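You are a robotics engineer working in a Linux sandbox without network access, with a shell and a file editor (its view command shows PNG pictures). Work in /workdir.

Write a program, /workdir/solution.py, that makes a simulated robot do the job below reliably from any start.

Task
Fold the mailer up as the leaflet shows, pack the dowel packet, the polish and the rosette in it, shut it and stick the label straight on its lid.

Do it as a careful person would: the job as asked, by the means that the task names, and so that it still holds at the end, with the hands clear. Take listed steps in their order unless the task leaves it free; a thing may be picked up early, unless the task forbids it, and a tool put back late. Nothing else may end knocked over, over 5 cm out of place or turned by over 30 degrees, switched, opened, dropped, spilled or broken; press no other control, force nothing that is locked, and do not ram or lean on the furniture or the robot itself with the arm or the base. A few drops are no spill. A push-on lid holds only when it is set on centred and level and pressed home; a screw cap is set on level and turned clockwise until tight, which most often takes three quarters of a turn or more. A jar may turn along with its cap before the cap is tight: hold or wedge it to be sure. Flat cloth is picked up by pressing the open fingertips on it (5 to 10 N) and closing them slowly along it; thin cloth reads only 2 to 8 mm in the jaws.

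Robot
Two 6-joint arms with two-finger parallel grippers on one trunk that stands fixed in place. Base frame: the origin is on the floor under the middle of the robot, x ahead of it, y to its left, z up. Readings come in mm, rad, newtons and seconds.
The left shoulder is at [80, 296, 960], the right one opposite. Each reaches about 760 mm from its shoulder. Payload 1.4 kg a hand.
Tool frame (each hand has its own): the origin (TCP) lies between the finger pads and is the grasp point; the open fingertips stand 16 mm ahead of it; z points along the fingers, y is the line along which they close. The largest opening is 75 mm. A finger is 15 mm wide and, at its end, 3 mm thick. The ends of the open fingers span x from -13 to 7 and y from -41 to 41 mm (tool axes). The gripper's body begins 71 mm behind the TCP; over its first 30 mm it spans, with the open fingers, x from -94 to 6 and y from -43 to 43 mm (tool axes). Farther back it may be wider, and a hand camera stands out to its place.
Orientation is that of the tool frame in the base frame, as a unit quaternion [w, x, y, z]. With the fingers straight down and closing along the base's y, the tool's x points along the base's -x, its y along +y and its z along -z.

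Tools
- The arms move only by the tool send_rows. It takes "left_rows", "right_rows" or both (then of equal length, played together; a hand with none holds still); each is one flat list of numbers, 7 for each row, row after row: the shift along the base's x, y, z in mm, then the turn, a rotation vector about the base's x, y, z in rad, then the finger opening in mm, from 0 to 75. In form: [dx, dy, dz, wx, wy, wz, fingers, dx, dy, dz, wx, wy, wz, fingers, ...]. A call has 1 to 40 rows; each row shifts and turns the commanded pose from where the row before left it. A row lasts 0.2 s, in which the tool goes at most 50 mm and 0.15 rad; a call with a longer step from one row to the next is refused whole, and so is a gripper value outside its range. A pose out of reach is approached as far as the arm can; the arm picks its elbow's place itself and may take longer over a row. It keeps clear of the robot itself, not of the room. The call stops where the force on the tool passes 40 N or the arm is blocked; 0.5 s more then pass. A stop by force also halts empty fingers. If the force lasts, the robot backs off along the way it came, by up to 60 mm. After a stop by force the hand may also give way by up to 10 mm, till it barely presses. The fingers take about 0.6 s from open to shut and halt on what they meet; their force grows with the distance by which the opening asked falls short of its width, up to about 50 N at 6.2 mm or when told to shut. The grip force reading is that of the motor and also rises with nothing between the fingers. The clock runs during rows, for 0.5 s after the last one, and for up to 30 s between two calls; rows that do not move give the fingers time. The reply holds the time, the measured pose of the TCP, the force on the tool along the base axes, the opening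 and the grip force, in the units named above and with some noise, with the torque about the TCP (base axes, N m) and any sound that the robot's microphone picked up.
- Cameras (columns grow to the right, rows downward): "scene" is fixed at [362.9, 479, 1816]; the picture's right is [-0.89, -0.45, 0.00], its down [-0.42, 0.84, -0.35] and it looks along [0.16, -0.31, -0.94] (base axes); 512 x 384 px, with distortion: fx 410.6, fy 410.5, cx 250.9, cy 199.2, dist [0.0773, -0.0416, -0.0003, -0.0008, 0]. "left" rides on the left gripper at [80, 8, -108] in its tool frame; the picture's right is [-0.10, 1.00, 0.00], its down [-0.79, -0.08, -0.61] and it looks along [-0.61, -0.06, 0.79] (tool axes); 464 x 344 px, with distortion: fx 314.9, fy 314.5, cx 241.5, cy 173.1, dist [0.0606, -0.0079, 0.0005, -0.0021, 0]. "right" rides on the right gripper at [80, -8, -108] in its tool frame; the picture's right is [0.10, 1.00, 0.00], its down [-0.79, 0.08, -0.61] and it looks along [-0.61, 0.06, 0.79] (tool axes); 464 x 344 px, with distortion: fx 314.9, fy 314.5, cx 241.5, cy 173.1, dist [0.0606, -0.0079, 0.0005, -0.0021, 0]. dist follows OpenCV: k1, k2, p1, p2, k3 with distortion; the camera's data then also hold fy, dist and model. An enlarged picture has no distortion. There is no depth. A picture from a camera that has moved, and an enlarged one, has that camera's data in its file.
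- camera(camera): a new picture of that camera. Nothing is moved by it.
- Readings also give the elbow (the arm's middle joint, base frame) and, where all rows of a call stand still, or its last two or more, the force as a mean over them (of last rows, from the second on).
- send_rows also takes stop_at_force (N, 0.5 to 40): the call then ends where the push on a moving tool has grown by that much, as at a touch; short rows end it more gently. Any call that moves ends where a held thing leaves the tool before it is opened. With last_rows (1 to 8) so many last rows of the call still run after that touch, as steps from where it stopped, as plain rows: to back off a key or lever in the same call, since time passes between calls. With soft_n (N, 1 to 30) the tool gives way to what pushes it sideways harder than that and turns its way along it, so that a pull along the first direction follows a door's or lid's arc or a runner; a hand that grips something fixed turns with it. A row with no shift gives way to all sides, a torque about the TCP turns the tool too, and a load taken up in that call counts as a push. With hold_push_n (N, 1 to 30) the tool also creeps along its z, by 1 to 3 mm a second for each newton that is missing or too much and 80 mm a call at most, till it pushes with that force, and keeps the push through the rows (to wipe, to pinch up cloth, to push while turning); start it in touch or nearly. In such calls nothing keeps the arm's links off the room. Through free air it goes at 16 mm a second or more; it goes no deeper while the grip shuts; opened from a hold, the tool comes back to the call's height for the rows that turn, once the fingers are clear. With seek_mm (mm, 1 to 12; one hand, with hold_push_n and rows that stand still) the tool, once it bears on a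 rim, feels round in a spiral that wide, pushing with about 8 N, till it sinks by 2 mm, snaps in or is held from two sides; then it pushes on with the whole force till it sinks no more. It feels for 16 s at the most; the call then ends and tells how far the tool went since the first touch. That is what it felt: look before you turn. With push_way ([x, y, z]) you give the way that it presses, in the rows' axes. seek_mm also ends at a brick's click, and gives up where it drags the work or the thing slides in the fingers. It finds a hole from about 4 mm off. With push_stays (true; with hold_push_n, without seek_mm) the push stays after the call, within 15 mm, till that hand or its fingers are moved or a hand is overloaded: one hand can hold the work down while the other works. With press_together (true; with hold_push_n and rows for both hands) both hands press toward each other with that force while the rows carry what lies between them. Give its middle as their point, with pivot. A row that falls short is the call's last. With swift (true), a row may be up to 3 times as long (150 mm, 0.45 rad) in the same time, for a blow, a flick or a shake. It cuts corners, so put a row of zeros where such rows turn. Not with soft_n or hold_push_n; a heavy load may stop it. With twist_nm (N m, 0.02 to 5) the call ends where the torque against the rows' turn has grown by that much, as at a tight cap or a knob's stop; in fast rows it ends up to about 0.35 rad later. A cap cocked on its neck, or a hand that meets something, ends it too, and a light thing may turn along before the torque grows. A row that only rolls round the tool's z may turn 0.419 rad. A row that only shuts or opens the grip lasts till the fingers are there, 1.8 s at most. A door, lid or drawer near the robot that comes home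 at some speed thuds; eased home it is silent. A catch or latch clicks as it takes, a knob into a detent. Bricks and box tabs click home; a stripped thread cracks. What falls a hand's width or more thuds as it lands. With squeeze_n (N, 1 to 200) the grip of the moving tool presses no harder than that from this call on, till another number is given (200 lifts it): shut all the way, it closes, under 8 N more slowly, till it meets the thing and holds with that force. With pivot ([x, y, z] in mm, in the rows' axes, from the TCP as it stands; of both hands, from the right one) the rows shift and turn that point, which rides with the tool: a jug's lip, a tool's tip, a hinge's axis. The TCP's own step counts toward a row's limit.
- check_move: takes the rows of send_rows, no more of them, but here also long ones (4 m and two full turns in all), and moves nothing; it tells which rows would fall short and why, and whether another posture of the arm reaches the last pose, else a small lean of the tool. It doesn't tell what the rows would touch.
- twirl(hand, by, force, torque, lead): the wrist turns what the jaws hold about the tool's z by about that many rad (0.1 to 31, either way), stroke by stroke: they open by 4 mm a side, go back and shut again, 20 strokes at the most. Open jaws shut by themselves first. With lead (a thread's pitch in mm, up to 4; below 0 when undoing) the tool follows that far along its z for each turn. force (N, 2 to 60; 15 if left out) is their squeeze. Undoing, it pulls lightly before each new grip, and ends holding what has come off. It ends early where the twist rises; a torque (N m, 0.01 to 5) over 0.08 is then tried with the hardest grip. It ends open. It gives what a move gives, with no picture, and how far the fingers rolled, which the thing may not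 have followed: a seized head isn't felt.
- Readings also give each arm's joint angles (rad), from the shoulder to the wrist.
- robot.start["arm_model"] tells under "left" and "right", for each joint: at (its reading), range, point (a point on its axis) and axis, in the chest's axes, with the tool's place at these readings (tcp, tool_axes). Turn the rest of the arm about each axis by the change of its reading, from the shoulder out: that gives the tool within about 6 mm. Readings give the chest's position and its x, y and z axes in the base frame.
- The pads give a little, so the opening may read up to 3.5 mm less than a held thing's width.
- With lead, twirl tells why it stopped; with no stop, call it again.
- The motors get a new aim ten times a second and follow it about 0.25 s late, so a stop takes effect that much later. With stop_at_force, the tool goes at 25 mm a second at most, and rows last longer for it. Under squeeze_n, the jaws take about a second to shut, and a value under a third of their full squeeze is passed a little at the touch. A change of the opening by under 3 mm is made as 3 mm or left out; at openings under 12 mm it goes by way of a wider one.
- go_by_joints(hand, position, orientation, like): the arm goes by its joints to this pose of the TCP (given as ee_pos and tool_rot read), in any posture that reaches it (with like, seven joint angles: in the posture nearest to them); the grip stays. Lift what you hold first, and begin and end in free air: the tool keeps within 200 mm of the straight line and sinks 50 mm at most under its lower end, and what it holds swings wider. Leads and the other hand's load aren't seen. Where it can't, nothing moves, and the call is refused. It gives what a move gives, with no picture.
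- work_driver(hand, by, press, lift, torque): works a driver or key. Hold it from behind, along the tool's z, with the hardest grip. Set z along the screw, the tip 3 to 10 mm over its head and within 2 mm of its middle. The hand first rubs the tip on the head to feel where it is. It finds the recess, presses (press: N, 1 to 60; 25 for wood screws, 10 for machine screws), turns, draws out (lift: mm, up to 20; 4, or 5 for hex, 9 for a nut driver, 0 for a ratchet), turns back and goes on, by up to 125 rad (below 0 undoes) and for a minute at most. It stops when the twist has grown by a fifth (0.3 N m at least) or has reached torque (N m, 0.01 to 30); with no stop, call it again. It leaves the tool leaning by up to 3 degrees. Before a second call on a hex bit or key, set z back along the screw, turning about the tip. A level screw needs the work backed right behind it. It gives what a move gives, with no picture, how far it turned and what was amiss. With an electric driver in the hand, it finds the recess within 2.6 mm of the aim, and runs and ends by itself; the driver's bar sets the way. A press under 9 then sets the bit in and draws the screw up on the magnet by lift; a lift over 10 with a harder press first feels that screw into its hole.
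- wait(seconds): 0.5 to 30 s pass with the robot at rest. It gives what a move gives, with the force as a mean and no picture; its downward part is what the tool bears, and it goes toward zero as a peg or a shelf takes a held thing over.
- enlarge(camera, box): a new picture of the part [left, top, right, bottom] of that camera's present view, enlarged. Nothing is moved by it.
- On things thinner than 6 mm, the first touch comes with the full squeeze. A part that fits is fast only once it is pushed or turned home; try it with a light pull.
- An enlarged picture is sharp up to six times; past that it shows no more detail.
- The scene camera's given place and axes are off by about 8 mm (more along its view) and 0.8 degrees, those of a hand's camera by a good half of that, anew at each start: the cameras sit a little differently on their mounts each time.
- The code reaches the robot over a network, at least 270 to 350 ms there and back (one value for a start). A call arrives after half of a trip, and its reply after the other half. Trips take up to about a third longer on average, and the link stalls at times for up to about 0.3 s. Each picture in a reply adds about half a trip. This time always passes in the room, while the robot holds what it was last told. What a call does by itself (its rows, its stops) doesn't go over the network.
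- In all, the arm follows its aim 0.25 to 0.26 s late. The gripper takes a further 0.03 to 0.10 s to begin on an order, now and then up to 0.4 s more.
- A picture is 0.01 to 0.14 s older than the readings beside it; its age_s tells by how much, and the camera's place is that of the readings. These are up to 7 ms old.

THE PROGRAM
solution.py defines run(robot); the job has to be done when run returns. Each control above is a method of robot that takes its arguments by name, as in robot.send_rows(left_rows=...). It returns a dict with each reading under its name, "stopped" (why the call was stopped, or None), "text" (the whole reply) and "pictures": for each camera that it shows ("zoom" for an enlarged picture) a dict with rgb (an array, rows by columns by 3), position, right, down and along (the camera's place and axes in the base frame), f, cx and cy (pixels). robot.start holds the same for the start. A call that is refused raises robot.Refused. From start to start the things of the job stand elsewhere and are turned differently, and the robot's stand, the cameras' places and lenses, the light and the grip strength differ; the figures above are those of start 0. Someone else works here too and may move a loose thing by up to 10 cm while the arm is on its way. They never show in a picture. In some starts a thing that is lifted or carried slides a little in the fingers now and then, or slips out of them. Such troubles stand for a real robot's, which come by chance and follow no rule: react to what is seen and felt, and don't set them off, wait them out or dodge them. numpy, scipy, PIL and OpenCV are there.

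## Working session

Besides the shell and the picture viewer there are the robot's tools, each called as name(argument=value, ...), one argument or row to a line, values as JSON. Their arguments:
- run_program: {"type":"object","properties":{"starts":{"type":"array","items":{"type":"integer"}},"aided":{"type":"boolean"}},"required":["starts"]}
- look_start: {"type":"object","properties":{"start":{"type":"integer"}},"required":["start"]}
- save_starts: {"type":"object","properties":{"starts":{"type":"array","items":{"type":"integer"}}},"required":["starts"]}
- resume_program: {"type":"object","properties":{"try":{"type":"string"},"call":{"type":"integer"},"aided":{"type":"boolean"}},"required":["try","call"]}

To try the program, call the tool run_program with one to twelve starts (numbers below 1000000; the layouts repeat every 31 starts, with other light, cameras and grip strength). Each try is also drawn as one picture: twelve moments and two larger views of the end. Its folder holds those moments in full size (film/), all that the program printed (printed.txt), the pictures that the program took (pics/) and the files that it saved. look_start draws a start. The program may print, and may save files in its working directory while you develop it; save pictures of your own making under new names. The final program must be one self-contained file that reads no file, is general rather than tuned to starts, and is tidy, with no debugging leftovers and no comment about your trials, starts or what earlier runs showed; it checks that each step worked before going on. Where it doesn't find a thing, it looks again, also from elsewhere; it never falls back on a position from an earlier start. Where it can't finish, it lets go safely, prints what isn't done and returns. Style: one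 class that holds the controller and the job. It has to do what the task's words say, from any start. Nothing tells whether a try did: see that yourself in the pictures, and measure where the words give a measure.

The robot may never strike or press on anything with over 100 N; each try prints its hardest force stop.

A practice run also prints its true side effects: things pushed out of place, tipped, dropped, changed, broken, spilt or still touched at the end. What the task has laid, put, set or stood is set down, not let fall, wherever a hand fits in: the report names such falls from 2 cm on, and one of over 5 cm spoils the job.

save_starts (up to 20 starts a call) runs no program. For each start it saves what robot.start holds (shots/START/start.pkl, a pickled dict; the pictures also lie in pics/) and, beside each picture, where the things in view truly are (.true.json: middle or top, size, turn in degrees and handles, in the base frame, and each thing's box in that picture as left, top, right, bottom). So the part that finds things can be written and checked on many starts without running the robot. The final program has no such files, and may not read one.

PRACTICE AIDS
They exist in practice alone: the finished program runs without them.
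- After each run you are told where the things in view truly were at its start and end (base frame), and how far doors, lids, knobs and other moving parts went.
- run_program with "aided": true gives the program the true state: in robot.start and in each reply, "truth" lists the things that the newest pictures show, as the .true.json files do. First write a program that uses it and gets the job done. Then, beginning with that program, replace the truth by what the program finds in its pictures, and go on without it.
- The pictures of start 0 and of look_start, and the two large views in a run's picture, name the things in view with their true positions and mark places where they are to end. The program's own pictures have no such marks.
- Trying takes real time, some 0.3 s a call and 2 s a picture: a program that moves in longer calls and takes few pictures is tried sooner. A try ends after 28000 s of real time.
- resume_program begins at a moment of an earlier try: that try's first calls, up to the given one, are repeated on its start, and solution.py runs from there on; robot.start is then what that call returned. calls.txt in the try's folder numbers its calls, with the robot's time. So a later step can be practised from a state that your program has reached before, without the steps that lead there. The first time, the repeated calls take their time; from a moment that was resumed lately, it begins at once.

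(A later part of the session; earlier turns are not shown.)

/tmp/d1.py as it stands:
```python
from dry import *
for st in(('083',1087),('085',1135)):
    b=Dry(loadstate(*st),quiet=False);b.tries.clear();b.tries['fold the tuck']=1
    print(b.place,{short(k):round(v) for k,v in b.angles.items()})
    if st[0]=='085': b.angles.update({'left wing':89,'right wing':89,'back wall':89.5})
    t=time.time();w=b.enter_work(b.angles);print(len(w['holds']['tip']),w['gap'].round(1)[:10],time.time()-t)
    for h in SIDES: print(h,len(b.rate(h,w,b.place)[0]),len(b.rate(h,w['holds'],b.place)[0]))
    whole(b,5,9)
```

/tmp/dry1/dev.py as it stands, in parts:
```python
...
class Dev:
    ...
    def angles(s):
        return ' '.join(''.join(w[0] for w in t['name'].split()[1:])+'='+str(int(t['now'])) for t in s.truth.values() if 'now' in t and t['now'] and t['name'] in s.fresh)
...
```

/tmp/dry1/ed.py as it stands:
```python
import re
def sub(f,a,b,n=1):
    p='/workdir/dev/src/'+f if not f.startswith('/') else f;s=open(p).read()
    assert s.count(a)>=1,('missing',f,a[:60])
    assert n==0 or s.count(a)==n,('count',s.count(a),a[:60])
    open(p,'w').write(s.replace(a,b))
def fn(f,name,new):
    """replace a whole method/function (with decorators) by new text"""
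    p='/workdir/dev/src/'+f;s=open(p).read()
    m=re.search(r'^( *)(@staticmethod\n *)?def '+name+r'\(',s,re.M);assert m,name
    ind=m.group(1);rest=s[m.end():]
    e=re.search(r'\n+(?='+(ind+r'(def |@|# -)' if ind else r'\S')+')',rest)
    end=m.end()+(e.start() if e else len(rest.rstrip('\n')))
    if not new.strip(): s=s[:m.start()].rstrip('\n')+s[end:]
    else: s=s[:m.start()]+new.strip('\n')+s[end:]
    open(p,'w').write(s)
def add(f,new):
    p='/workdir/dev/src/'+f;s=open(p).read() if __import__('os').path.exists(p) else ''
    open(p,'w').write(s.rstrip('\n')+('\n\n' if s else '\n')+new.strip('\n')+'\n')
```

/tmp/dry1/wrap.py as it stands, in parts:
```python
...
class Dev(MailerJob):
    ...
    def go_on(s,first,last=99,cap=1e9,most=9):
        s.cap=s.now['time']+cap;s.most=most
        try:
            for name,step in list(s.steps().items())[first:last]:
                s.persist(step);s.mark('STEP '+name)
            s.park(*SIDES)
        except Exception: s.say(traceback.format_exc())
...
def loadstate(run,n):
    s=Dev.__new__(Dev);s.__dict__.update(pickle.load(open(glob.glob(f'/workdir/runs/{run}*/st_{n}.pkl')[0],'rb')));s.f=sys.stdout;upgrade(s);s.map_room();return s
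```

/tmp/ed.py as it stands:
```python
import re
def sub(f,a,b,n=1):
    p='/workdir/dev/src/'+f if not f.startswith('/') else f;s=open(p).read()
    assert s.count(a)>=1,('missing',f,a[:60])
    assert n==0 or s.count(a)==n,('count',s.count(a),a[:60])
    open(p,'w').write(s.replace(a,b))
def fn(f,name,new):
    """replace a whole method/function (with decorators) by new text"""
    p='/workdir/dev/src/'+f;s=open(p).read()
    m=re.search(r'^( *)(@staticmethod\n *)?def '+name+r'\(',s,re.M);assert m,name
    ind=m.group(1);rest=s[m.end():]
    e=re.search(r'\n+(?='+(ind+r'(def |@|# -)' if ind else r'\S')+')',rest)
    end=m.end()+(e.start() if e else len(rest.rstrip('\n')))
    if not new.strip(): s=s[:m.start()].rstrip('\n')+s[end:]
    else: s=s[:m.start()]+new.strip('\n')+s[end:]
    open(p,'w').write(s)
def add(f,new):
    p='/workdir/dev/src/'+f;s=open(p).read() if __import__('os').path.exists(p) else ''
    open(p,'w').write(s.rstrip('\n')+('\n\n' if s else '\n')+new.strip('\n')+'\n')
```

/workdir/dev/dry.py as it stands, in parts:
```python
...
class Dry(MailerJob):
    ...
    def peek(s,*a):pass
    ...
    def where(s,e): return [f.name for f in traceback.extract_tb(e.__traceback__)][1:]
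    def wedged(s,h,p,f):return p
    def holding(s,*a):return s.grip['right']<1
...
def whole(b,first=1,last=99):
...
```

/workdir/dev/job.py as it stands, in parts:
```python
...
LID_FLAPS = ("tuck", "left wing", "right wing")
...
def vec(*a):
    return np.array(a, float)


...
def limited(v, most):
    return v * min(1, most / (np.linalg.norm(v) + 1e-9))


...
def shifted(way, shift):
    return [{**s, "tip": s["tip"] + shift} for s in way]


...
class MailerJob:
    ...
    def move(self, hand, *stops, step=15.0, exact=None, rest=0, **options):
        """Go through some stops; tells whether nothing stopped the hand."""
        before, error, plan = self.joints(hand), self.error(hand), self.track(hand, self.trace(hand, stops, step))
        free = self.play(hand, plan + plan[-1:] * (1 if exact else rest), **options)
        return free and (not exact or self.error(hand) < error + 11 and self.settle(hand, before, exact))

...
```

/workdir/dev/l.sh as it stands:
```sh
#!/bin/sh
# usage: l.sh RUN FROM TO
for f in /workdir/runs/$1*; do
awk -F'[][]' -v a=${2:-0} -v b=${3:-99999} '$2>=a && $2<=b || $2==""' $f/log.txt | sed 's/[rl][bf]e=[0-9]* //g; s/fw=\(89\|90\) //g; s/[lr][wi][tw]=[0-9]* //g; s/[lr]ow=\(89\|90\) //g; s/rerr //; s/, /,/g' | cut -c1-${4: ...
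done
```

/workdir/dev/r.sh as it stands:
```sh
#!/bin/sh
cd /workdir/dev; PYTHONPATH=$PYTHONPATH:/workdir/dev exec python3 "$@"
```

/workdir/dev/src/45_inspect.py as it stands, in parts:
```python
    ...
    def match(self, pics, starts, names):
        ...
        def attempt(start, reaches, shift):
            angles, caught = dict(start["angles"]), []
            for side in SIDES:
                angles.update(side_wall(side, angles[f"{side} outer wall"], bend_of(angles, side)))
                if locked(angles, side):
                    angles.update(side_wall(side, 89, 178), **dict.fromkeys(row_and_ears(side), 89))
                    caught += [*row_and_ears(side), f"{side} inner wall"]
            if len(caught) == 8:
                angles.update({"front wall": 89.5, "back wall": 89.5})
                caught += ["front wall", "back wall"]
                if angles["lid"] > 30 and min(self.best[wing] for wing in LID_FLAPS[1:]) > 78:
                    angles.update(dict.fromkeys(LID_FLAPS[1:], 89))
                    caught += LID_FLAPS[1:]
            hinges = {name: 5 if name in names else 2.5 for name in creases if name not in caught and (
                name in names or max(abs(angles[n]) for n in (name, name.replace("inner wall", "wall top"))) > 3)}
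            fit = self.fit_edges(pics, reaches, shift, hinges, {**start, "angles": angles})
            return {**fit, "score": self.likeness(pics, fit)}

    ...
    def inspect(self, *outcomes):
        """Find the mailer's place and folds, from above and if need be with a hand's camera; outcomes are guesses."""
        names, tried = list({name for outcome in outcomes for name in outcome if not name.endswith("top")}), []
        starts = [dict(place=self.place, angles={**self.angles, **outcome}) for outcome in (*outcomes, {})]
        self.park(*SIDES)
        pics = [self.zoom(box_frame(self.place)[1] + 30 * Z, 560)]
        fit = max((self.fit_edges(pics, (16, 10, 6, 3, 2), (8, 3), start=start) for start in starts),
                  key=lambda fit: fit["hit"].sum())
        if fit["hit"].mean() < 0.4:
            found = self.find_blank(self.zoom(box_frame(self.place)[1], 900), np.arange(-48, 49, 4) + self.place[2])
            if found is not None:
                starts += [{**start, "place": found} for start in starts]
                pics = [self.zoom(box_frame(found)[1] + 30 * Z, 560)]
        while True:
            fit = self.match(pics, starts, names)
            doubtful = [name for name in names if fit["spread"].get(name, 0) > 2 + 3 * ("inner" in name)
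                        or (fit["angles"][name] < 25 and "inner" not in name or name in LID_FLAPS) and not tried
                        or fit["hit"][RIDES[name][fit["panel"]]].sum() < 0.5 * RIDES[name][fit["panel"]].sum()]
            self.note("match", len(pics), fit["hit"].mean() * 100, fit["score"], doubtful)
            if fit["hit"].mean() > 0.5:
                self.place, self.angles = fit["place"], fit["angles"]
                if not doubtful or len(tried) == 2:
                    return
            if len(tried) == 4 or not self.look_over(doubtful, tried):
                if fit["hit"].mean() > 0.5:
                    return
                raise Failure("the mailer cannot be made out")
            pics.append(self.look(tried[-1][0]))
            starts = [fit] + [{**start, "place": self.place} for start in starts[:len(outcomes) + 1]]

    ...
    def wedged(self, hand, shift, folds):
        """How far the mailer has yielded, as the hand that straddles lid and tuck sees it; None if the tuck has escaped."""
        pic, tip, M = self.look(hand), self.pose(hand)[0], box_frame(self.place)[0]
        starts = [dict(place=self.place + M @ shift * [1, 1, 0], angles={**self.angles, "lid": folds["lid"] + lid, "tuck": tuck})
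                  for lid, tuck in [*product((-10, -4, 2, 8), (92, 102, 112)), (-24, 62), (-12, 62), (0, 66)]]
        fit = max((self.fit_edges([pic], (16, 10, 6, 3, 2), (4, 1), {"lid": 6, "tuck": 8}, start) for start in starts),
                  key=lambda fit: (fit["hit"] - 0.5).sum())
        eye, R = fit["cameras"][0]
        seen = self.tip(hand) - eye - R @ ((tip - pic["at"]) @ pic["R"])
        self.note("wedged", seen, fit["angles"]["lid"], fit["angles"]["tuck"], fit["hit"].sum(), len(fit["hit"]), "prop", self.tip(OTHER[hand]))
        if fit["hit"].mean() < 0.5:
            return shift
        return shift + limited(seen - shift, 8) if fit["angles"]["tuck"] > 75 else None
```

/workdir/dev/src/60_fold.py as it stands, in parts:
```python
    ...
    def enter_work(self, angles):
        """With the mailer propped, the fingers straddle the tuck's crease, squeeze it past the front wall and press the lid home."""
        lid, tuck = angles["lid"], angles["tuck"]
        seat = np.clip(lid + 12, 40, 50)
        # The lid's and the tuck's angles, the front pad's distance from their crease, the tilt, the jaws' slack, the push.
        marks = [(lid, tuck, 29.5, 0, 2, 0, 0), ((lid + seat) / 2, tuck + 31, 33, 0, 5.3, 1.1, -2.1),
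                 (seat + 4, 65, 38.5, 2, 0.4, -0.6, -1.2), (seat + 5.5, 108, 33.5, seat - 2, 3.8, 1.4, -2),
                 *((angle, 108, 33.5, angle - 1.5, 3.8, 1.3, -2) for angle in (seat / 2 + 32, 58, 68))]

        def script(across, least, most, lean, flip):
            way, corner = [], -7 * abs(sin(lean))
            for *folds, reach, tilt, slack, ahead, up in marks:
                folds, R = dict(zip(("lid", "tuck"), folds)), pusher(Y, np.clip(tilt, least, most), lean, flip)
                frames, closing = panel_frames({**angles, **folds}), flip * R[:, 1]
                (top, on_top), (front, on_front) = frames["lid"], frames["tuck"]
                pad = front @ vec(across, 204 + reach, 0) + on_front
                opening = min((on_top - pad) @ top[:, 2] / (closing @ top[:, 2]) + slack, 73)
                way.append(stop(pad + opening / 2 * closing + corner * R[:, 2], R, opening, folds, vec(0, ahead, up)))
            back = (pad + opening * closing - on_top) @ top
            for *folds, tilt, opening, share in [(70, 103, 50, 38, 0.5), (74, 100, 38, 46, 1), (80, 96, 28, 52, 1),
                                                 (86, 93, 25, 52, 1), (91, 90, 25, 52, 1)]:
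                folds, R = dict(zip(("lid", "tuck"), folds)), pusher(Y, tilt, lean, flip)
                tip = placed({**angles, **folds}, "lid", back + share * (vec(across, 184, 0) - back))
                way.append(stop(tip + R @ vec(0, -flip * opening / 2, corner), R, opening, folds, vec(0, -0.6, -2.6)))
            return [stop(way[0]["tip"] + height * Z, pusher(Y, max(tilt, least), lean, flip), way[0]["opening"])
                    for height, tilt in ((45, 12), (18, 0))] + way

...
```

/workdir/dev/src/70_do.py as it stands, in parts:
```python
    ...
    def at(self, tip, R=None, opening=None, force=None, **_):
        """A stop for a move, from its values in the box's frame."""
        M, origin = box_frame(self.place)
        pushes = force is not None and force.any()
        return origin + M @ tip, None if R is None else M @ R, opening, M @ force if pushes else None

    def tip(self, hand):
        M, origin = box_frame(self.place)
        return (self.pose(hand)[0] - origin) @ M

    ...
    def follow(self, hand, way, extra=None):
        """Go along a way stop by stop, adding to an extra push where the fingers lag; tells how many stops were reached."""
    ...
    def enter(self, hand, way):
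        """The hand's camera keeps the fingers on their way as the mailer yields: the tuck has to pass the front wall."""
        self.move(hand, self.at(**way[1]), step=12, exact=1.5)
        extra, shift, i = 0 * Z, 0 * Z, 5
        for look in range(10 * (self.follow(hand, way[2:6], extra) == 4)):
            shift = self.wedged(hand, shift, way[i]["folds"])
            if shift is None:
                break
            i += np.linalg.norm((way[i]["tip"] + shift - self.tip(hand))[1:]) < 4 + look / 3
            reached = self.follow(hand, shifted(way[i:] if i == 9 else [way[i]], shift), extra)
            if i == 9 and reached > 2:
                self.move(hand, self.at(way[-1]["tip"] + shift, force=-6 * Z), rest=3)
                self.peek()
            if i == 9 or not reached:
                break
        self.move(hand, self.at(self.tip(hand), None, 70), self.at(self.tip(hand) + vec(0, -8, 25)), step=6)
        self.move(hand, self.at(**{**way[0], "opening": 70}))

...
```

```bash
cd /workdir/dev; cat > /tmp/e4.py <<'E'
from ed import *
sub('70_do.py','''            i += np.linalg.norm((way[i]["tip"] + shift - self.tip(hand))[1:]) < 4 + look / 3
''','''            lag = way[i]["tip"] + shift - self.tip(hand)
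            shift, i = shift - lag * X, i + (np.linalg.norm(lag[1:]) < 4 + look / 3)
''',1)
E
./r.sh /tmp/e4.py; sh build.sh; ./r.sh /tmp/d1.py | cut -c1-100 | tail -3
```

```text
    near (array([ 582.80603027, -161.95866394,  815.        ]), np.float64(-150.14734077453613))
 <ttl> <liotl>    plan left (1.5, 1, 15, -1) 13.5
  :l 14 <pio>  | 213s cpu 2
```

resume_program(
  try="083_start20",
  call=1087,
  aided=true,
)

```text
start 20: the program ran to its end; ended at 3345 s after 88 calls; force stops 0; side effects: none; picture: runs/087_start20/film.png
truly, at the start (base frame, mm): mailer middle [453.0, 93.0, 741.0], turned -108.0 degrees; dowel packet middle [427.0, -198.0, 750.0], turned 113.0 degrees; mailer inside top [456.0, 92.0, 743.0], turned -108.0 degrees; polish middle [323.0, -365.0, 749.0], turned -75.0 degrees; rosette middle [418.0, -281.0, 749.0], turned 3.0 degrees; label middle [587.0, -159.0, 815.0], turned -59.0 degrees; mailer right front ear middle [346.0, 10.0, 741.0], turned to -0.0 degrees (shut 90.0, open 0.0); mailer front wall middle [378.0, 117.0, 741.0], turned to 0.0 degrees (shut 90.0, open 0.0); mailer right outer wall middle [416.0, -21.0, 741.0], turned to -0.0 degrees (shut 90.0, open 0.0); mailer right wall top middle [407.0, -49.0, 741.0], turned to -0.0 degrees (shut 90.0, open 0.0); mailer right inner wall middle [398.0, -77.0, 741.0], turned to 0.0 degrees (shut 90.0, open 0.0); mailer left front ear middle [413.0, 224.0, 741.0], turned to -0.0 degrees (shut 90.0, open 0.0); mailer right back ear middle [492.0, -37.0, 741.0], turned to 0.0 degrees (shut 90.0, open 0.0); mailer back wall middle [527.0, 70.0, 741.0], turned to -0.0 degrees (shut 90.0, open 0.0); mailer left outer wall middle [489.0, 208.0, 741.0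], turned to -0.0 degrees (shut 90.0, open 0.0); label feeder middle [624.0, -137.0, 777.0], turned -59.0 degrees
truly, at the end (base frame, mm): mailer middle [388.0, 115.0, 741.0], turned -102.0 degrees; dowel packet middle [427.0, -198.0, 750.0], turned 113.0 degrees; mailer inside top [392.0, 114.0, 743.0], turned -102.0 degrees; rosette middle [418.0, -281.0, 749.0], turned 3.0 degrees; label middle [587.0, -159.0, 815.0], turned -59.0 degrees; mailer tuck flap middle [342.0, 124.0, 847.0], turned to 66.3 degrees (shut 90.0, open 0.0); mailer right lid wing middle [371.0, 35.0, 812.0], turned to 93.1 degrees (shut 90.0, open 0.0); mailer right wall top middle [370.0, 26.0, 795.0], turned to 79.7 degrees (shut 90.0, open 0.0); mailer lid middle [400.0, 112.0, 826.0], turned to 50.1 degrees (shut 90.0, open 0.0); mailer right front ear middle [341.0, 32.0, 766.0], turned to 89.5 degrees (shut 90.0, open 0.0); mailer right inner wall middle [370.0, 30.0, 770.0], turned to 99.4 degrees (shut 90.0, open 0.0); mailer right outer wall middle [369.0, 23.0, 768.0], turned to 89.6 degrees (shut 90.0, open 0.0); mailer front wall middle [337.0, 125.0, 768.0], turned to 90.3 degrees (shut 90.0, open 0.0); mailer left lid wing middle [404.0, 195.0, 812.0], turned to 88.9 degrees (shut 90.0, open 0.0); mailer back wall middle [438.0, 104.0, 768.0], turned to 90.6 degrees (shut 90.0, open 0.0); mailer left wall top middle [406.0, 203.0, 795.0], turned to 89.9 degrees (shut 90.0, open 0.0)
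truly, parts that move: mailer right front ear turns from 90 (shut) to 0 (open) degrees: -0 at the start, -0 to 89.5 on the way, 89.5 at the end; mailer front wall turns from 90 (shut) to 0 (open) degrees: 0 at the start, 0 to 90.3 on the way, 90.3 at the end; mailer right outer wall turns from 90 (shut) to 0 (open) degrees: -0 at the start, -0 to 89.6 on the way, 89.6 at the end; mailer right wall top turns from 90 (shut) to 0 (open) degrees: -0 at the start, -0 to 79.7 on the way, 79.7 at the end; mailer right inner wall turns from 90 (shut) to 0 (open) degrees: 0 at the start, 0 to 99.4 on the way, 99.4 at the end; mailer left front ear turns from 90 (shut) to 0 (open) degrees: -0 at the start, -0 to 89.4 on the way, 89.4 at the end; mailer right back ear turns from 90 (shut) to 0 (open) degrees: 0 at the start, 0 to 0 on the way, 0 at the end; mailer back wall turns from 90 (shut) to 0 (open) degrees: -0 at the start, -0 to 91.5 on the way, 90.6 at the end
```

```bash
cd /workdir/dev; ./l.sh 087 0 99999 200
```

```text
[1087] fold put the tuck in 2.5
[1087] plan left (4.0,0,0,62,0,-1) 2.5 [-8.0,56.9,41.9] [-0.9,-0.3,-0.4] [-0.4,-0.1,0.9] 0.0 0.0
[1091] refine right [0.6,0.8,-0.6] 25.5 47
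[1095] hold r tipM [-7.8,56.5,35.0] err [0.2,-0.4,-6.9] 0.6 F [-1.4,2.3,-1.4] g 0.0
[1097] refine left [1.3,2.2,1.5] 99.7 135
[1099] [9,48] plan [0. 0. 0.] extra [0. 0. 0.] l tipM [-0.5,25.1,170.1] err [-0.5,0.1,0.0] 0.1 F [0.6,0.8,1.2] g 25.7
[1100]  bw=89 rw=93 lw=88 l=8 t=51 | in ([403.0,107.0,743.0],-100.0)
[1101] [25,79] plan [ 0.   1.1 -2.1] extra [ 0.1 -0.  -0. ] l tipM [-1.2,1.5,139.7] err [-1.2,1.7,0.6] 0.8 F [-0.3,0.8,3.4] g 41.9
[1102]  bw=90 rw=93 lw=88 l=24 t=80 | in ([402.0,107.0,743.0],-100.0)
[1103] [44,65] plan [ 0.  -0.6 -1.2] extra [ 0.3 -0.1 -0.2] l tipM [0.5,-30.4,116.2] err [0.5,-1.1,-0.4] 0.6 F [-0.4,1.8,1.6] g 48.0
[1104]  bw=91 rw=93 lw=88 l=38 t=77 | in ([402.0,107.0,744.0],-100.0)
[1105] [46,108] plan [ 0.   1.4 -2. ] extra [ 0.2 -0.1 -0.1] l tipM [1.0,-29.3,98.6] err [1.0,-9.5,-8.7] 2.3 F [-0.5,-0.1,1.6] g 37.8
[1106]  bw=91 rw=93 lw=88 l=51 t=97 | in ([406.0,106.0,743.0],-100.0)
[1107] [46,108] plan [ 0.   1.4 -2. ] extra [-0.2  0.4  0.7] l tipM [0.6,-27.0,99.8] err [0.6,-7.2,-7.5] 1.8 F [0.5,-3.7,1.3] g 37.8
[1108]  bw=91 rw=93 lw=88 l=50 t=98 | in ([407.0,106.0,743.0],-100.0)
[1109] wedged [-0.8,4.4,1.6] 52.6 94.2 86.9 99 prop [-9.7,58.5,35.3]
[1110] [46,108] plan [ 0.   1.4 -2. ] extra [-0.6  0.5  1.6] l tipM [-1.2,-15.9,109.2] err [-1.8,-0.4,0.3] 0.2 F [0.1,-5.3,2.8] g 37.8
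[1111]  bw=91 rw=93 lw=88 l=43 t=108 | in ([409.0,108.0,743.0],-100.0)
[1112] wedged [-3.5,6.3,1.9] 46.0 105.8 74.1 96 prop [-9.8,59.6,35.6]
[1113] [52,108] plan [ 0.   1.3 -2. ] extra [-0.2  1.   1.1] l tipM [-1.4,-19.7,103.1] err [-0.2,0.8,1.1] 0.5 F [-0.8,-1.4,2.2] g 38.1
[1114]  bw=91 rw=93 lw=88 l=46 t=112 | in ([409.0,108.0,743.0],-100.0)
[1115] wedged [-4.0,7.3,2.3] 48.2 108.8 77.9 90 prop [-9.7,59.9,35.8]
[1116] [58,108] plan [ 0.   1.3 -2. ] extra [-0.1  1.   0.9] l tipM [-1.1,-23.1,95.7] err [0.3,0.8,1.8] 0.3 F [-0.3,-1.6,2.8] g 38.1
[1117]  bw=91 rw=93 lw=88 l=51 t=113 | in ([409.0,108.0,743.0],-100.0)
[1118] wedged [-3.5,7.8,3.4] 54.0 109.5 65.4 87 prop [-9.8,59.9,36.2]
[1119] [68,108] plan [ 0.   1.3 -2. ] extra [-0.   1.3  0.6] l tipM [-0.5,-27.7,78.4] err [0.6,-0.5,-0.9] 0.6 F [0.4,-1.2,2.8] g 38.1
[1120]  bw=91 rw=93 lw=88 l=63 t=111 | in ([409.0,108.0,743.0],-100.0)
[1121] wedged [-1.8,8.0,4.2] 65.4 106.5 56.5 84 prop [-9.7,60.0,36.3]
[1122] [70,103] plan [ 0.  -0.6 -2.6] extra [-0.2  1.2  0.7] l tipM [0.5,-29.9,75.8] err [1.0,-1.1,-0.6] 0.5 F [0.7,-2.5,0.5] g 38.1
[1123]  bw=91 rw=93 lw=88 l=64 t=104 | in ([410.0,107.0,743.0],-100.0)
[1124] [74,100] plan [ 0.  -0.6 -2.6] extra [-0.3  1.3  0.7] l tipM [0.6,-27.1,74.6] err [1.1,6.6,6.1] 1.6 F [0.2,-1.6,2.4] g 46.2
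[1125]  bw=91 rw=93 lw=88 l=61 t=102 | in ([410.0,107.0,743.0],-100.0)
[1126] [80,96] plan [ 0.  -0.6 -2.6] extra [-0.3  1.1  0.1] l tipM [0.5,-34.8,65.7] err [1.1,5.9,3.3] 1.4 F [0.3,-0.1,2.1] g 50.2
[1127]  bw=91 rw=93 lw=88 l=71 t=81 | in ([410.0,107.0,743.0],-100.0)
[1128] [86,93] plan [ 0.  -0.6 -2.6] extra [-0.4  0.4  0.4] l tipM [-0.3,-39.7,57.8] err [0.3,2.9,2.4] 0.7 F [0.5,0.2,2.6] g 53.3
[1129]  bw=91 rw=93 lw=88 l=77 t=66 | in ([410.0,107.0,743.0],-100.0)
[1130] [91,90] plan [ 0.  -0.6 -2.6] extra [-0.3  0.4 -0.1] l tipM [-2.1,-41.8,50.5] err [-1.6,1.1,2.0] 0.6 F [-1.3,-1.4,6.2] g 53.3
[1131]  bw=91 rw=93 lw=88 l=84 t=59 | in ([408.0,108.0,743.0],-100.0)
[1133] peek bw=91 rw=93 lw=88 l=84 t=56 | in ([408.0,108.0,743.0],-100.0)
[1137] MARK done t 3232.6
[1141] match 1 67.9 180.6 ['tuck']
[1143] match 2 67.6 400.9 []
[1143] seen [388.5,111.5,-99.7] bw=90 l=46 t=57 lw=89 rw=89 | true bw=90 rw=93 lw=88 l=43 t=58 (([392.0,113.0,743.0],-99.0),([388.0,114.0,741.0],-99.0)) 5.7
[1143] MARK put the tuck in t 3249.7
[1143] fold put the tuck in 4.8
[1143] plan left (7.5,0,0,55,0,1) 4.8 [8.6,55.8,43.1] [-0.8,-0.5,-0.4] [-0.1,-0.5,0.9] 0.0 0.0
[1147] refine right [0.6,-3.7,-2.3] 41.9 63
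[1152] hold r tipM [8.4,56.0,38.8] err [-0.2,0.2,-4.3] 0.6 F [-1.5,3.2,-0.7] g 0.0
[1154] refine left [-3.3,-0.5,3.8] 50.8 59
[1157] [46,57] plan [0. 0. 0.] extra [0. 0. 0.] l tipM [-0.6,-31.2,120.0] err [-0.6,-1.9,1.4] 0.6 F [-0.6,-0.4,1.3] g 38.1
[1158]  bw=90 rw=93 lw=88 l=45 t=61 | in ([391.0,113.0,743.0],-100.0)
[1159] [48,88] plan [ 0.   1.1 -2.1] extra [ 0.   0.2 -0.5] l tipM [-1.8,-23.1,95.4] err [-1.8,-5.6,-3.5] 1.5 F [0.2,-4.1,1.0] g 56.1
[1160]  bw=90 rw=93 lw=88 l=51 t=84 | in ([394.0,115.0,743.0],-101.0)
[1161] [54,65] plan [ 0.  -0.6 -1.2] extra [0.2 0.6 0.3] l tipM [-0.0,-34.1,94.0] err [-0.0,-0.6,-3.6] 0.6 F [0.5,1.3,0.0] g 56.1
[1162]  bw=90 rw=93 lw=88 l=55 t=70 | in ([392.0,114.0,743.0],-100.0)
[1163] [56,108] plan [ 0.   1.4 -2. ] extra [0.2 0.5 1.4] l tipM [-0.5,-31.5,89.8] err [-0.5,-3.6,-4.2] 1.3 F [-0.3,-3.0,2.6] g 37.8
[1164]  bw=90 rw=93 lw=88 l=63 t=96 | in ([397.0,115.0,743.0],-101.0)
[1165] [56,108] plan [ 0.   1.4 -2. ] extra [0.1 0.9 1.8] l tipM [-1.7,-29.5,91.8] err [-1.7,-1.6,-2.2] 0.6 F [-0.4,-3.4,0.5] g 37.8
[1166]  bw=90 rw=93 lw=88 l=63 t=96 | in ([397.0,114.0,743.0],-101.0)
[1167] wedged [-0.5,8.8,1.7] 58.1 66.1 37.9 54 prop [5.8,60.6,38.8]
[1171] MARK done t 3325.3
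[1173] match 1 71.1 181.9 ['tuck']
[1175] match 2 58.2 339.3 []
[1175] seen [388.7,112.2,-102.4] bw=90 l=53 t=64 lw=89 rw=89 | true bw=90 rw=93 lw=88 l=50 t=66 (([392.0,114.0,743.0],-102.0),([388.0,115.0,741.0],-102.0)) 5.3
[1175] MARK put the tuck in t 3344.3
[1175] fold put the tuck in 6.2
[1175] Traceback (most recent call last):
  File "/workdir/dev/wrap.py",line 82,in go_on
    s.persist(step);s.mark('STEP '+name)
    ~~~~~~~~~^^^^^^
  File "/workdir/dev/job.py",line 2560,in persist
    if not step():
           ~~~~^^
  File "/workdir/dev/job.py",line 2434,in shut_once
    return self.fold_once(self.next_flaps)
           ~~~~~~~~~~~~~~^^^^^^^^^^^^^^^^^
  File "/workdir/dev/job.py",line 2416,in fold_once
    self.begin(name)
    ~~~~~~~~~~^^^^^^
  File "/workdir/dev/wrap.py",line 88,in begin
                                          ^^^^^^^^^^^^^^^^^^^^^^^^^^^^^^^^^
TimeoutError: tries put the tuck in
```

```bash
cd /workdir/dev; cat > /tmp/e5.py <<'E'
from ed import *
sub('45_inspect.py','''"""How far the mailer has yielded, as the hand that straddles lid and tuck sees it; None if the tuck has escaped."""''','''"""How far the mailer has yielded, and the tuck's angle, as the hand that straddles lid and tuck sees them."""''',1)
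sub('45_inspect.py','''[*product((-10, -4, 2, 8), (92, 102, 112)), (-24, 62), (-12, 62), (0, 66)]]''','''[*product((-12, -6, 0, 6), (80, 92, 102, 112)), *product((-24, -12, 0), (64,))]]''',1)
sub('45_inspect.py','''            return shift
        return shift + limited(seen - shift, 8) if fit["angles"]["tuck"] > 75 else None''','''            return shift, folds["tuck"]
        return shift + limited(seen - shift, 8), fit["angles"]["tuck"]''',1)
fn('70_do.py','enter','''    def squeeze_in(self, hand, way):
        """Take the tuck past the front wall, keeping up with the mailer as it yields; tells how far it has, or None."""
        extra, shift, i = 0 * Z, 0 * Z, 3
        for look in range(10 * (self.follow(hand, way[:4], extra) == 4)):
            shift, tuck = self.wedged(hand, shift, way[i]["folds"])
            lag = way[i]["tip"] + shift - self.tip(hand)
            shift, i = shift - lag * X, i + (np.linalg.norm(lag[1:]) < 4 + look / 3)
            if tuck > 75 and i == len(way):
                return shift
            if tuck <= 75 or not self.follow(hand, shifted([way[i]], shift), extra):
                break
        return None

    def enter(self, hand, way):
        """One finger keeps the lid down while the other lets go of the tuck; if that stays inside, the lid is pressed home."""
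        self.move(hand, self.at(**way[1]), step=12, exact=1.5)
        shift = self.squeeze_in(hand, way[2:9])
        if shift is not None and self.follow(hand, shifted(way[9:11], shift)) and self.wedged(hand, shift, way[10]["folds"])[1] > 86:
            self.follow(hand, shifted(way[11:], shift))
            self.move(hand, self.at(way[-1]["tip"] + shift, force=-6 * Z), rest=3)
            self.peek()
        self.move(hand, self.at(self.tip(hand), None, 70), self.at(self.tip(hand) + vec(0, -8, 25)), step=6)
        self.move(hand, self.at(**{**way[0], "opening": 70}))
''')
sub('60_fold.py','''seat - 2, 3.8, 1.4, -2),
                 *((angle, 108, 33.5, angle - 1.5, 3.8, 1.3, -2) for angle in (seat / 2 + 32, 58, 68))]''','''seat - 2, 3.8, 1.8, -1.2),
                 *((angle, 108, 33.5, angle - 1.5, 3.8, 1.9, -1.4) for angle in (seat / 2 + 32, 60, 71))]''',1)
sub('60_fold.py','''[(70, 103, 50, 38, 0.5), (74, 100, 38, 46, 1), (80, 96, 28, 52, 1),
                                                 (86, 93, 25, 52, 1), (91, 90, 25, 52, 1)]:''','''[(74, 102, 50, 38, 0.5), (77, 100, 38, 44, 1), (84, 95, 28, 52, 1),
                                                 (91, 90, 25, 52, 1)]:''',1)
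sub('60_fold.py','vec(0, -0.6, -2.6)','vec(0, -0.6, -3)',1)
sub('/workdir/dev/dry.py','def wedged(s,h,p,f):return p','def wedged(s,h,p,f):return p,f["tuck"]',1)
E
./r.sh /tmp/e5.py; sh build.sh; ./r.sh /tmp/d1.py | cut -c1-100 | grep -v "^   " 
```

```text
[ 403.42376906  104.22413149 -101.23330134] {'fw': 90, 'bw': 90, 'l': 9, 't': 48, 'lfe': 89, 'rfe': 
700 [7. 7. 7. 7. 7. 7. 7. 7. 7. 7.] 0.6320726871490479
left 18 0
right 0 29
  ptti:l 2 <stm>    label right (0.0, 1, [52, 0, -1]) 15.0 (array([ 582.80603027, -161.95866394,  81
 <ttl> <liotl>    plan left (0.0, 1, 0, -1) 15.0
  :l 15 <pio>  | 209s cpu 1
[ 425.37163564   99.02481888 -100.85140648] {'fw': 90, 'bw': 90, 'l': 37, 't': 51, 'lfe': 89, 'rfe':
700 [7. 7. 7. 7. 7. 7. 7. 7. 7. 7.] 0.848156213760376
left 31 0
right 4 31
  ptti:l 8 <stm>    label right (0.0, 1, [52, 0, -1]) 15.0 (array([ 582.80603027, -161.95866394,  81
 <ttl> <liotl>    plan left (1.5, 1, 15, -1) 13.5
  :l 14 <pio>  | 211s cpu 2
```

resume_program(
  try="083_start20",
  call=1087,
  aided=true,
)

```text
start 20: the program ran to its end; ended at 3277 s after 57 calls; force stops 0; side effects: none; picture: runs/088_start20/film.png
truly, at the start (base frame, mm): mailer middle [453.0, 93.0, 741.0], turned -108.0 degrees; dowel packet middle [427.0, -198.0, 750.0], turned 113.0 degrees; mailer inside top [456.0, 92.0, 743.0], turned -108.0 degrees; polish middle [323.0, -365.0, 749.0], turned -75.0 degrees; rosette middle [418.0, -281.0, 749.0], turned 3.0 degrees; label middle [587.0, -159.0, 815.0], turned -59.0 degrees; mailer right front ear middle [346.0, 10.0, 741.0], turned to -0.0 degrees (shut 90.0, open 0.0); mailer front wall middle [378.0, 117.0, 741.0], turned to 0.0 degrees (shut 90.0, open 0.0); mailer right outer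 wall middle [416.0, -21.0, 741.0], turned to -0.0 degrees (shut 90.0, open 0.0); mailer right wall top middle [407.0, -49.0, 741.0], turned to -0.0 degrees (shut 90.0, open 0.0); mailer right inner wall middle [398.0, -77.0, 741.0], turned to 0.0 degrees (shut 90.0, open 0.0); mailer left front ear middle [413.0, 224.0, 741.0], turned to -0.0 degrees (shut 90.0, open 0.0); mailer right back ear middle [492.0, -37.0, 741.0], turned to 0.0 degrees (shut 90.0, open 0.0); mailer back wall middle [527.0, 70.0, 741.0], turned to -0.0 degrees (shut 90.0, open 0.0); mailer left outer wall middle [489.0, 208.0, 741.0], turned to -0.0 degrees (shut 90.0, open 0.0); label feeder middle [624.0, -137.0, 777.0], turned -59.0 degrees
truly, at the end (base frame, mm): dowel packet middle [427.0, -198.0, 750.0], turned 113.0 degrees; polish middle [323.0, -365.0, 749.0], turned -75.0 degrees; rosette middle [418.0, -281.0, 749.0], turned 3.0 degrees; label middle [587.0, -159.0, 815.0], turned -59.0 degrees; hinge packet middle [455.0, 485.0, 749.0], turned -98.0 degrees; glide packet middle [500.0, 390.0, 750.0], turned -86.0 degrees
truly, parts that move: mailer right front ear turns from 90 (shut) to 0 (open) degrees: -0 at the start, -0 to -0 on the way, -0 at the end; mailer front wall turns from 90 (shut) to 0 (open) degrees: 0 at the start, 0 to 89.7 on the way, 89.3 at the end; mailer right outer wall turns from 90 (shut) to 0 (open) degrees: -0 at the start, -0 to 89.6 on the way, 89.6 at the end; mailer right wall top turns from 90 (shut) to 0 (open) degrees: -0 at the start, -0 to 79.7 on the way, 79.7 at the end; mailer right inner wall turns from 90 (shut) to 0 (open) degrees: 0 at the start, 0 to 99.4 on the way, 99.4 at the end; mailer left front ear turns from 90 (shut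) to 0 (open) degrees: -0 at the start, -0 to -0 on the way, -0 at the end; mailer right back ear turns from 90 (shut) to 0 (open) degrees: 0 at the start, 0 to 89.5 on the way, 89.5 at the end; mailer back wall turns from 90 (shut) to 0 (open) degrees: -0 at the start, -0 to 91.5 on the way, 91.2 at the end
```

```bash
cd /workdir/dev; ./l.sh 088 1104 99999 200
```

```text
[1104] [44,65] plan [ 0.  -0.6 -1.2] extra [ 0.2 -0.1  0. ] l tipM [0.4,-32.9,115.9] err [0.4,-3.6,-0.8] 1.0 F [-0.9,2.9,1.7] g 47.7
[1105]  bw=91 rw=93 lw=88 l=38 t=77 | in ([401.0,107.0,745.0],-100.0)
[1106] [46,108] plan [ 0.   1.8 -1.2] extra [0.2 0.2 0.1] l tipM [2.2,-19.3,109.0] err [2.2,0.5,1.7] 0.5 F [-0.6,-1.0,2.6] g 37.8
[1107]  bw=91 rw=93 lw=88 l=41 t=108 | in ([406.0,105.0,743.0],-100.0)
[1108] wedged [-0.5,3.4,0.9] 44.3 105.1 78.0 95 prop [-9.1,57.0,35.4]
[1109] [52,108] plan [ 0.   1.9 -1.4] extra [-0.   0.4 -0.3] l tipM [1.8,-23.4,100.9] err [-0.4,0.1,-0.0] 0.4 F [-0.1,-0.9,3.0] g 38.1
[1110]  bw=91 rw=93 lw=88 l=47 t=111 | in ([406.0,105.0,743.0],-100.0)
[1111] wedged [-0.6,5.6,3.0] 50.1 107.4 75.3 89 prop [-9.3,57.4,35.7]
[1112] [60,108] plan [ 0.   1.9 -1.4] extra [ 0.   0.3 -0.2] l tipM [1.8,-28.3,89.9] err [0.1,-1.5,-1.7] 0.7 F [-0.2,-1.0,1.9] g 38.1
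[1113]  bw=91 rw=93 lw=88 l=55 t=111 | in ([406.0,105.0,743.0],-100.0)
[1114] wedged [0.6,5.7,4.1] 58.3 107.5 59.0 83 prop [-9.4,57.4,36.2]
[1115] [71,108] plan [ 0.   1.9 -1.4] extra [-0.   0.5 -0.2] l tipM [1.5,-32.0,72.7] err [-0.3,-2.6,-2.4] 1.4 F [-0.2,-1.5,2.1] g 37.8
[1116]  bw=91 rw=93 lw=88 l=67 t=106 | in ([408.0,105.0,743.0],-100.0)
[1117] [71,108] plan [ 0.   1.9 -1.4] extra [ 0.1  1.1 -0.3] l tipM [0.2,-29.2,73.9] err [-1.6,0.2,-1.2] 0.8 F [-0.7,-2.9,0.9] g 37.8
[1118]  bw=91 rw=93 lw=88 l=67 t=107 | in ([409.0,105.0,743.0],-100.0)
[1119] wedged [2.1,9.8,4.2] 65.0 106.2 49.3 78 prop [-10.0,59.8,36.3]
[1120] [74,102] plan [ 0.  -0.6 -3. ] extra [0. 0. 0.] l tipM [1.1,-31.4,68.5] err [1.0,-3.3,-2.2] 0.8 F [1.0,-0.4,2.1] g 37.8
[1121]  bw=91 rw=93 lw=88 l=69 t=103 | in ([409.0,105.0,743.0],-100.0)
[1122] [77,100] plan [ 0.  -0.6 -3. ] extra [-0.1  0.7 -0.3] l tipM [-0.3,-30.7,65.6] err [-0.5,1.6,0.5] 0.2 F [-0.2,-0.4,1.7] g 44.3
[1123]  bw=91 rw=93 lw=88 l=70 t=102 | in ([409.0,106.0,743.0],-100.0)
[1124] wedged [-2.9,8.0,-1.6] 72.5 98.6 108.7 165 prop [-10.0,60.1,36.8]
[1125] [84,95] plan [ 0.  -0.6 -3. ] extra [0. 0. 0.] l tipM [-0.5,-38.9,57.2] err [-0.7,0.9,0.3] 0.5 F [0.8,-0.5,3.4] g 52.4
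[1126]  bw=91 rw=93 lw=88 l=78 t=98 | in ([406.0,106.0,743.0],-100.0)
[1127] [91,90] plan [ 0.  -0.6 -3. ] extra [ 0.1 -0.1  0.1] l tipM [-0.6,-42.6,48.0] err [-0.7,-1.4,-0.5] 0.4 F [-0.1,0.2,3.2] g 52.4
[1128]  bw=91 rw=93 lw=88 l=86 t=92 | in ([406.0,107.0,743.0],-100.0)
[1130] peek bw=91 rw=93 lw=88 l=91 t=88 | in ([401.0,110.0,743.0],-99.0)
[1134] MARK done t 3230.2
[1136] match 1 56.5 144.6 ['lid','tuck','back wall']
[1138] match 2 63.5 375.8 ['tuck']
[1140] match 3 62.6 548.1 ['tuck']
[1140] seen [398.2,108.4,-99.7] bw=90 l=95 t=113 lw=89 rw=89 | true bw=91 rw=93 lw=88 l=91 t=88 (([402.0,110.0,743.0],-99.0),([398.0,110.0,741.0],-99.0)) 14.6
[1140] MARK put the tuck in t 3257.2
[1140] MARK STEP shut the mailer t 3257.2
[1144] label right (0.0,1,[52,0,-1]) 15.0 (array([ 581.36346436,-162.36965942, 815.        ]),np.float64(-150.48048400878906)) {'name': 'label','centre': [587.0,-159.0,815.0],'size': [60.0,80.0,0.0],'
[1144] Traceback (most recent call last):
  File "/workdir/dev/wrap.py",line 82,in go_on
    s.persist(step);s.mark('STEP '+name)
    ~~~~~~~~~^^^^^^
  File "/workdir/dev/job.py",line 2565,in persist
    if not step():
           ~~~~^^
  File "/workdir/dev/job.py",line 2513,in take_label
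    self.begin("take the label")
    ~~~~~~~~~~^^^^^^^^^^^^^^^^^^
  File "/workdir/dev/wrap.py",line 87,in begin
    if name in getattr(s,'stop_before',()): raise TimeoutError('stop before '+name)
                                            ^^^^^^^^^^^^^^^^^^^^^^^^^^^^^^^^^^^^^^^
TimeoutError: stop before take the label
```

```bash
cd /workdir/dev; cat > /tmp/e6.py <<'E'
from ed import *
sub('45_inspect.py','''                    caught += LID_FLAPS[1:]
''','''                    caught += LID_FLAPS[1:]
                if angles["lid"] > 70:
                    angles.update(lid=min(angles["lid"], 91), tuck=180 - min(angles["lid"], 91))
                    caught.append("tuck")
''',1)
sub('45_inspect.py','''                        or (fit["angles"][name] < 25 and "inner" not in name or name in LID_FLAPS) and not tried
''','''                        or (fit["angles"][name] < 25 and "inner" not in name or name in LID_FLAPS) and not tried
''',1)
E
./r.sh /tmp/e6.py; sh build.sh; cat > /workdir/solution.py <<'E'
import sys; sys.path.insert(0,'/workdir/dev')
from wrap import *
def run(robot):
    b=Dev(robot,('088',1140));b.tries.clear();b.now=robot.start;b.stop_before=();b.watched=()
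    b.angles.update(lid=90,tuck=90)
    b.go_on(6,9,cap=700,most=2)
E
cat > /tmp/d2.py <<'E'
from dry import *
b=Dry(loadstate('088',1140),quiet=False);b.tries.clear();b.angles.update(lid=90,tuck=90)
whole(b,6,9)
E
./r.sh /tmp/d2.py | cut -c1-150; sed -n '/def find_label/,$p' src/40_find.py
```

```text
    label right (0.0, 1, [52, 0, -1]) 15.0 (array([ 582.80603027, -161.95866394,  815.        ]), np.float64(-150.14734077453613)) {'name': 'label', '
    near (array([ 582.80603027, -161.95866394,  815.        ]), np.float64(-150.14734077453613))
 <ttl> <liotl>    plan left (0.0, 1, 0, -1) 15.0
  :l 15 <pio>  | 114s cpu 0
    def find_label(self, pic, height=FEEDER[2]):
        """The label's middle and the heading of its free end, where the barcode is; None if it is not in view."""
        light, red, yellow = self.tints(pic)
        paper = (light > 0.55) & (np.hypot(red, yellow) < 0.2) & (pic["hidden"] == 0)
        best = (12, None)
        for contour in blobs(paper):
            points = hull(on_plane(hull(contour), pic, TABLE + height)[:, :2])
            middle, size, yaw = cv2.minAreaRect(points)
            misfit = np.linalg.norm(np.sort(size) - LABEL) + 50 * (1 - cv2.contourArea(points) / (np.prod(size) + 1))
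            if misfit < best[0] and middle[0] > self.edge - 30:
                best = misfit, (vec(*middle, TABLE + height), yaw + 90 * (size[0] < size[1]))
        if best[1] is None:
            return None
        middle, yaw = best[1]
        strip = block(26 * X, (20, 36, 0))[:, :2]
        ends = [sample(light, project(np.c_[strip, 0 * strip[:, 0]] @ turn(Z, a).T + middle, pic)).mean()
                for a in (yaw, yaw + 180)]
        return middle, wrap(yaw + 180 * np.argmin(ends))

    def held_label(self, hand, side):
        """How far the held label's far edge lies ahead and to the left of the fingertips, and how far it is turned."""
        tip = self.pose(hand)[0]
        axes = box_frame(self.place)[0] @ tool_axes(vec(0, side * cos(43), -sin(43)), -side * X)
        pic = self.zoom(tip + 30 * axes[:, 2], 330)
        light, red, yellow = self.tints(pic)
        for contour in blobs((light > 0.55) & (np.hypot(red, yellow) < 0.2)):
            sights, eye = rays(contour * 1.0, pic) @ axes, (pic["at"] - tip) @ axes
            _, left, ahead = (eye - sights * eye[0] / sights[:, :1]).T
            far = ahead > ahead.max() - 12
            middle = (left[far].max() + left[far].min()) / 2
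            if abs(np.ptp(left[far]) - LABEL[0]) < 5 and abs(middle) < 25 and abs(ahead.max() - OVERHANG) < 18:
                edge = far & (np.abs(left - middle) < 24)
                slope, reach = np.polyfit(left[edge] - middle, ahead[edge], 1)
                skew = np.degrees(np.arctan(slope))
                self.note("held label", reach, middle, skew, np.ptp(left[far]))
                return *(turn(Z, skew) @ vec(reach, middle, 0))[:2], skew
        return OVERHANG, 0.0, 0.0

    def find_things(self, pic):
        """The things to pack that lie on the table in this picture, by their colours and outlines."""
        light, red, yellow = self.tints(pic)
        free = (pic["hidden"] == 0) & (self.card_mask(pic) == 0)
        found = {}
        for contour in blobs(((red + yellow > 0.16) | (light > 0.55)) & free):
            seen, inside = hull(contour), filled(light.shape, contour)
            middle = on_plane(np.argwhere(filled(light.shape, seen)).mean(0)[::-1], pic, TABLE + 9.5)
            coloured = inside & (red + yellow > 0.16)
            if not (self.edge < middle[0] < 850 and middle[1] > self.end and coloured.sum() > 0.3 * inside.sum()):
                continue
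            hue = np.degrees(np.arctan2(yellow[coloured].mean(), red[coloured].mean()))
            white = (inside & (light > 0.8) & (red + yellow < 0.35)).sum() / inside.sum()
            name = "polish" if hue < 25 else "dowel packet" if hue > 66 or white > 0.15 else "rosette"
            for yaw in range(0, 180, 3) if THINGS[name][1] else [0]:
                points = block(middle, THINGS[name], yaw)
                model = hull(project(points, pic))
                shared = cv2.intersectConvexConvex(seen, model)[0]
                match = shared / (cv2.contourArea(seen) + cv2.contourArea(model) - shared)
                if match > found.get(name, {}).get("match", 0.6):
                    found[name] = dict(match=match, middle=middle, yaw=yaw, points=points, hue=hue, white=white)
        return found

    def find_clutter(self, pic):
        """Points over all else that stands on the table; what is large may be as tall as its outline allows."""
        light, red, yellow = self.tints(pic)
        known = self.card_mask(pic) | pic["hidden"]
        for points in [thing["points"] for thing in self.things.values()] + [self.feeder] * (len(self.feeder) > 0):
            known |= cv2.dilate(filled(known.shape, hull(project(points, pic))).astype(np.uint8), disc(3))
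        mask = (((np.hypot(red, yellow) > 0.15) | (light > 0.5)) & (known == 0)).astype(np.uint8)
        mask = cv2.morphologyEx(cv2.morphologyEx(mask, cv2.MORPH_CLOSE, disc(2)), cv2.MORPH_OPEN, disc(1))
        view = (sample(mask, project(GRID, pic)) > 0) & (GRID[..., 0] > self.edge + 12) & (GRID[..., 1] > self.end + 12)
        points = [np.zeros((0, 3))]
        for contour in blobs(view):
            column = GRID[::3, ::3][cv2.dilate(filled(view.shape, contour).astype(np.uint8), disc(1))[::3, ::3] > 0]
            points += [column + 10 * Z, column + 25 * Z]
            for z in range(40, 400, 15) if len(column) > 80 else ():
                column = column[sample(cv2.dilate(mask, disc(3)), project(column + z * Z, pic), 1) > 0]
                points.append(column + z * Z)
        self.clutter = np.concatenate(points)
        self.map_room()

    def note_label(self, found):
        if found:
            middle, yaw = self.label = found
            self.feeder = np.r_[block(middle - 43 * turn(Z, yaw) @ X, FEEDER, yaw),
                                block(middle, (*LABEL[::-1], 0), yaw) + FEEDER[2] * Z]
            self.map_room()
```

resume_program(
  try="088_start20",
  call=1140,
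  aided=true,
)

```text
start 20: the program ran to its end; ended at 3916 s after 111 calls; force stops 1, the hardest at 40 N; side effects: none; picture: runs/089_start20/film.png
truly, at the start (base frame, mm): mailer middle [453.0, 93.0, 741.0], turned -108.0 degrees; dowel packet middle [427.0, -198.0, 750.0], turned 113.0 degrees; mailer inside top [456.0, 92.0, 743.0], turned -108.0 degrees; polish middle [323.0, -365.0, 749.0], turned -75.0 degrees; rosette middle [418.0, -281.0, 749.0], turned 3.0 degrees; label middle [587.0, -159.0, 815.0], turned -59.0 degrees; mailer right front ear middle [346.0, 10.0, 741.0], turned to -0.0 degrees (shut 90.0, open 0.0); mailer front wall middle [378.0, 117.0, 741.0], turned to 0.0 degrees (shut 90.0, open 0.0); mailer right outer wall middle [416.0, -21.0, 741.0], turned to -0.0 degrees (shut 90.0, open 0.0); mailer right wall top middle [407.0, -49.0, 741.0], turned to -0.0 degrees (shut 90.0, open 0.0); mailer right inner wall middle [398.0, -77.0, 741.0], turned to 0.0 degrees (shut 90.0, open 0.0); mailer left front ear middle [413.0, 224.0, 741.0], turned to -0.0 degrees (shut 90.0, open 0.0); mailer right back ear middle [492.0, -37.0, 741.0], turned to 0.0 degrees (shut 90.0, open 0.0); mailer back wall middle [527.0, 70.0, 741.0], turned to -0.0 degrees (shut 90.0, open 0.0); mailer left outer wall middle [489.0, 208.0, 741.0], turned to -0.0 degrees (shut 90.0, open 0.0); label feeder middle [624.0, -137.0, 777.0], turned -59.0 degrees
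truly, at the end (base frame, mm): dowel packet middle [426.0, -200.0, 750.0], turned 110.0 degrees; polish middle [323.0, -365.0, 749.0], turned -75.0 degrees; rosette middle [418.0, -281.0, 749.0], turned 3.0 degrees; label middle [204.0, -524.0, 946.0], turned 117.0 degrees; mailer back wall middle [181.0, -558.0, 907.0], turned to 90.3 degrees (shut 90.0, open 0.0); mailer lid middle [233.0, -531.0, 906.0], turned to 85.2 degrees (shut 90.0, open 0.0); mailer right wall top middle [193.0, -452.0, 920.0], turned to 79.9 degrees (shut 90.0, open 0.0); mailer right lid wing middle [189.0, -461.0, 905.0], turned to 92.9 degrees (shut 90.0, open 0.0); mailer right outer wall middle [176.0, -451.0, 899.0], turned to 89.6 degrees (shut 90.0, open 0.0); mailer tuck flap middle [258.0, -509.0, 864.0], turned to 93.8 degrees (shut 90.0, open 0.0); mailer left wall top middle [272.0, -610.0, 884.0], turned to 90.0 degrees (shut 90.0, open 0.0); mailer front wall middle [254.0, -509.0, 853.0], turned to 89.5 degrees (shut 90.0, open 0.0); mailer left outer wall middle [259.0, -615.0, 861.0], turned to 89.5 degrees (shut 90.0, open 0.0); glide packet middle [500.0, 390.0, 750.0], turned -86.0 degrees; hinge packet middle [455.0, 485.0, 749.0], turned -98.0 degrees; label feeder middle [624.0, -137.0, 777.0], turned -59.0 degrees
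truly, parts that move: mailer right front ear turns from 90 (shut) to 0 (open) degrees: -0 at the start, -0 to 89.5 on the way, 89.4 at the end; mailer front wall turns from 90 (shut) to 0 (open) degrees: 0 at the start, 0 to 89.7 on the way, 89.5 at the end; mailer right outer wall turns from 90 (shut) to 0 (open) degrees: -0 at the start, -0 to 89.6 on the way, 89.6 at the end; mailer right wall top turns from 90 (shut) to 0 (open) degrees: -0 at the start, -0 to 79.9 on the way, 79.9 at the end; mailer right inner wall turns from 90 (shut) to 0 (open) degrees: 0 at the start, 0 to 99.4 on the way, 99.2 at the end; mailer left front ear turns from 90 (shut) to 0 (open) degrees: -0 at the start, -0 to 89.4 on the way, 89.4 at the end; mailer right back ear turns from 90 (shut) to 0 (open) degrees: 0 at the start, 0 to 0 on the way, 0 at the end; mailer back wall turns from 90 (shut) to 0 (open) degrees: -0 at the start, -0 to 91.5 on the way, 90.3 at the end
```

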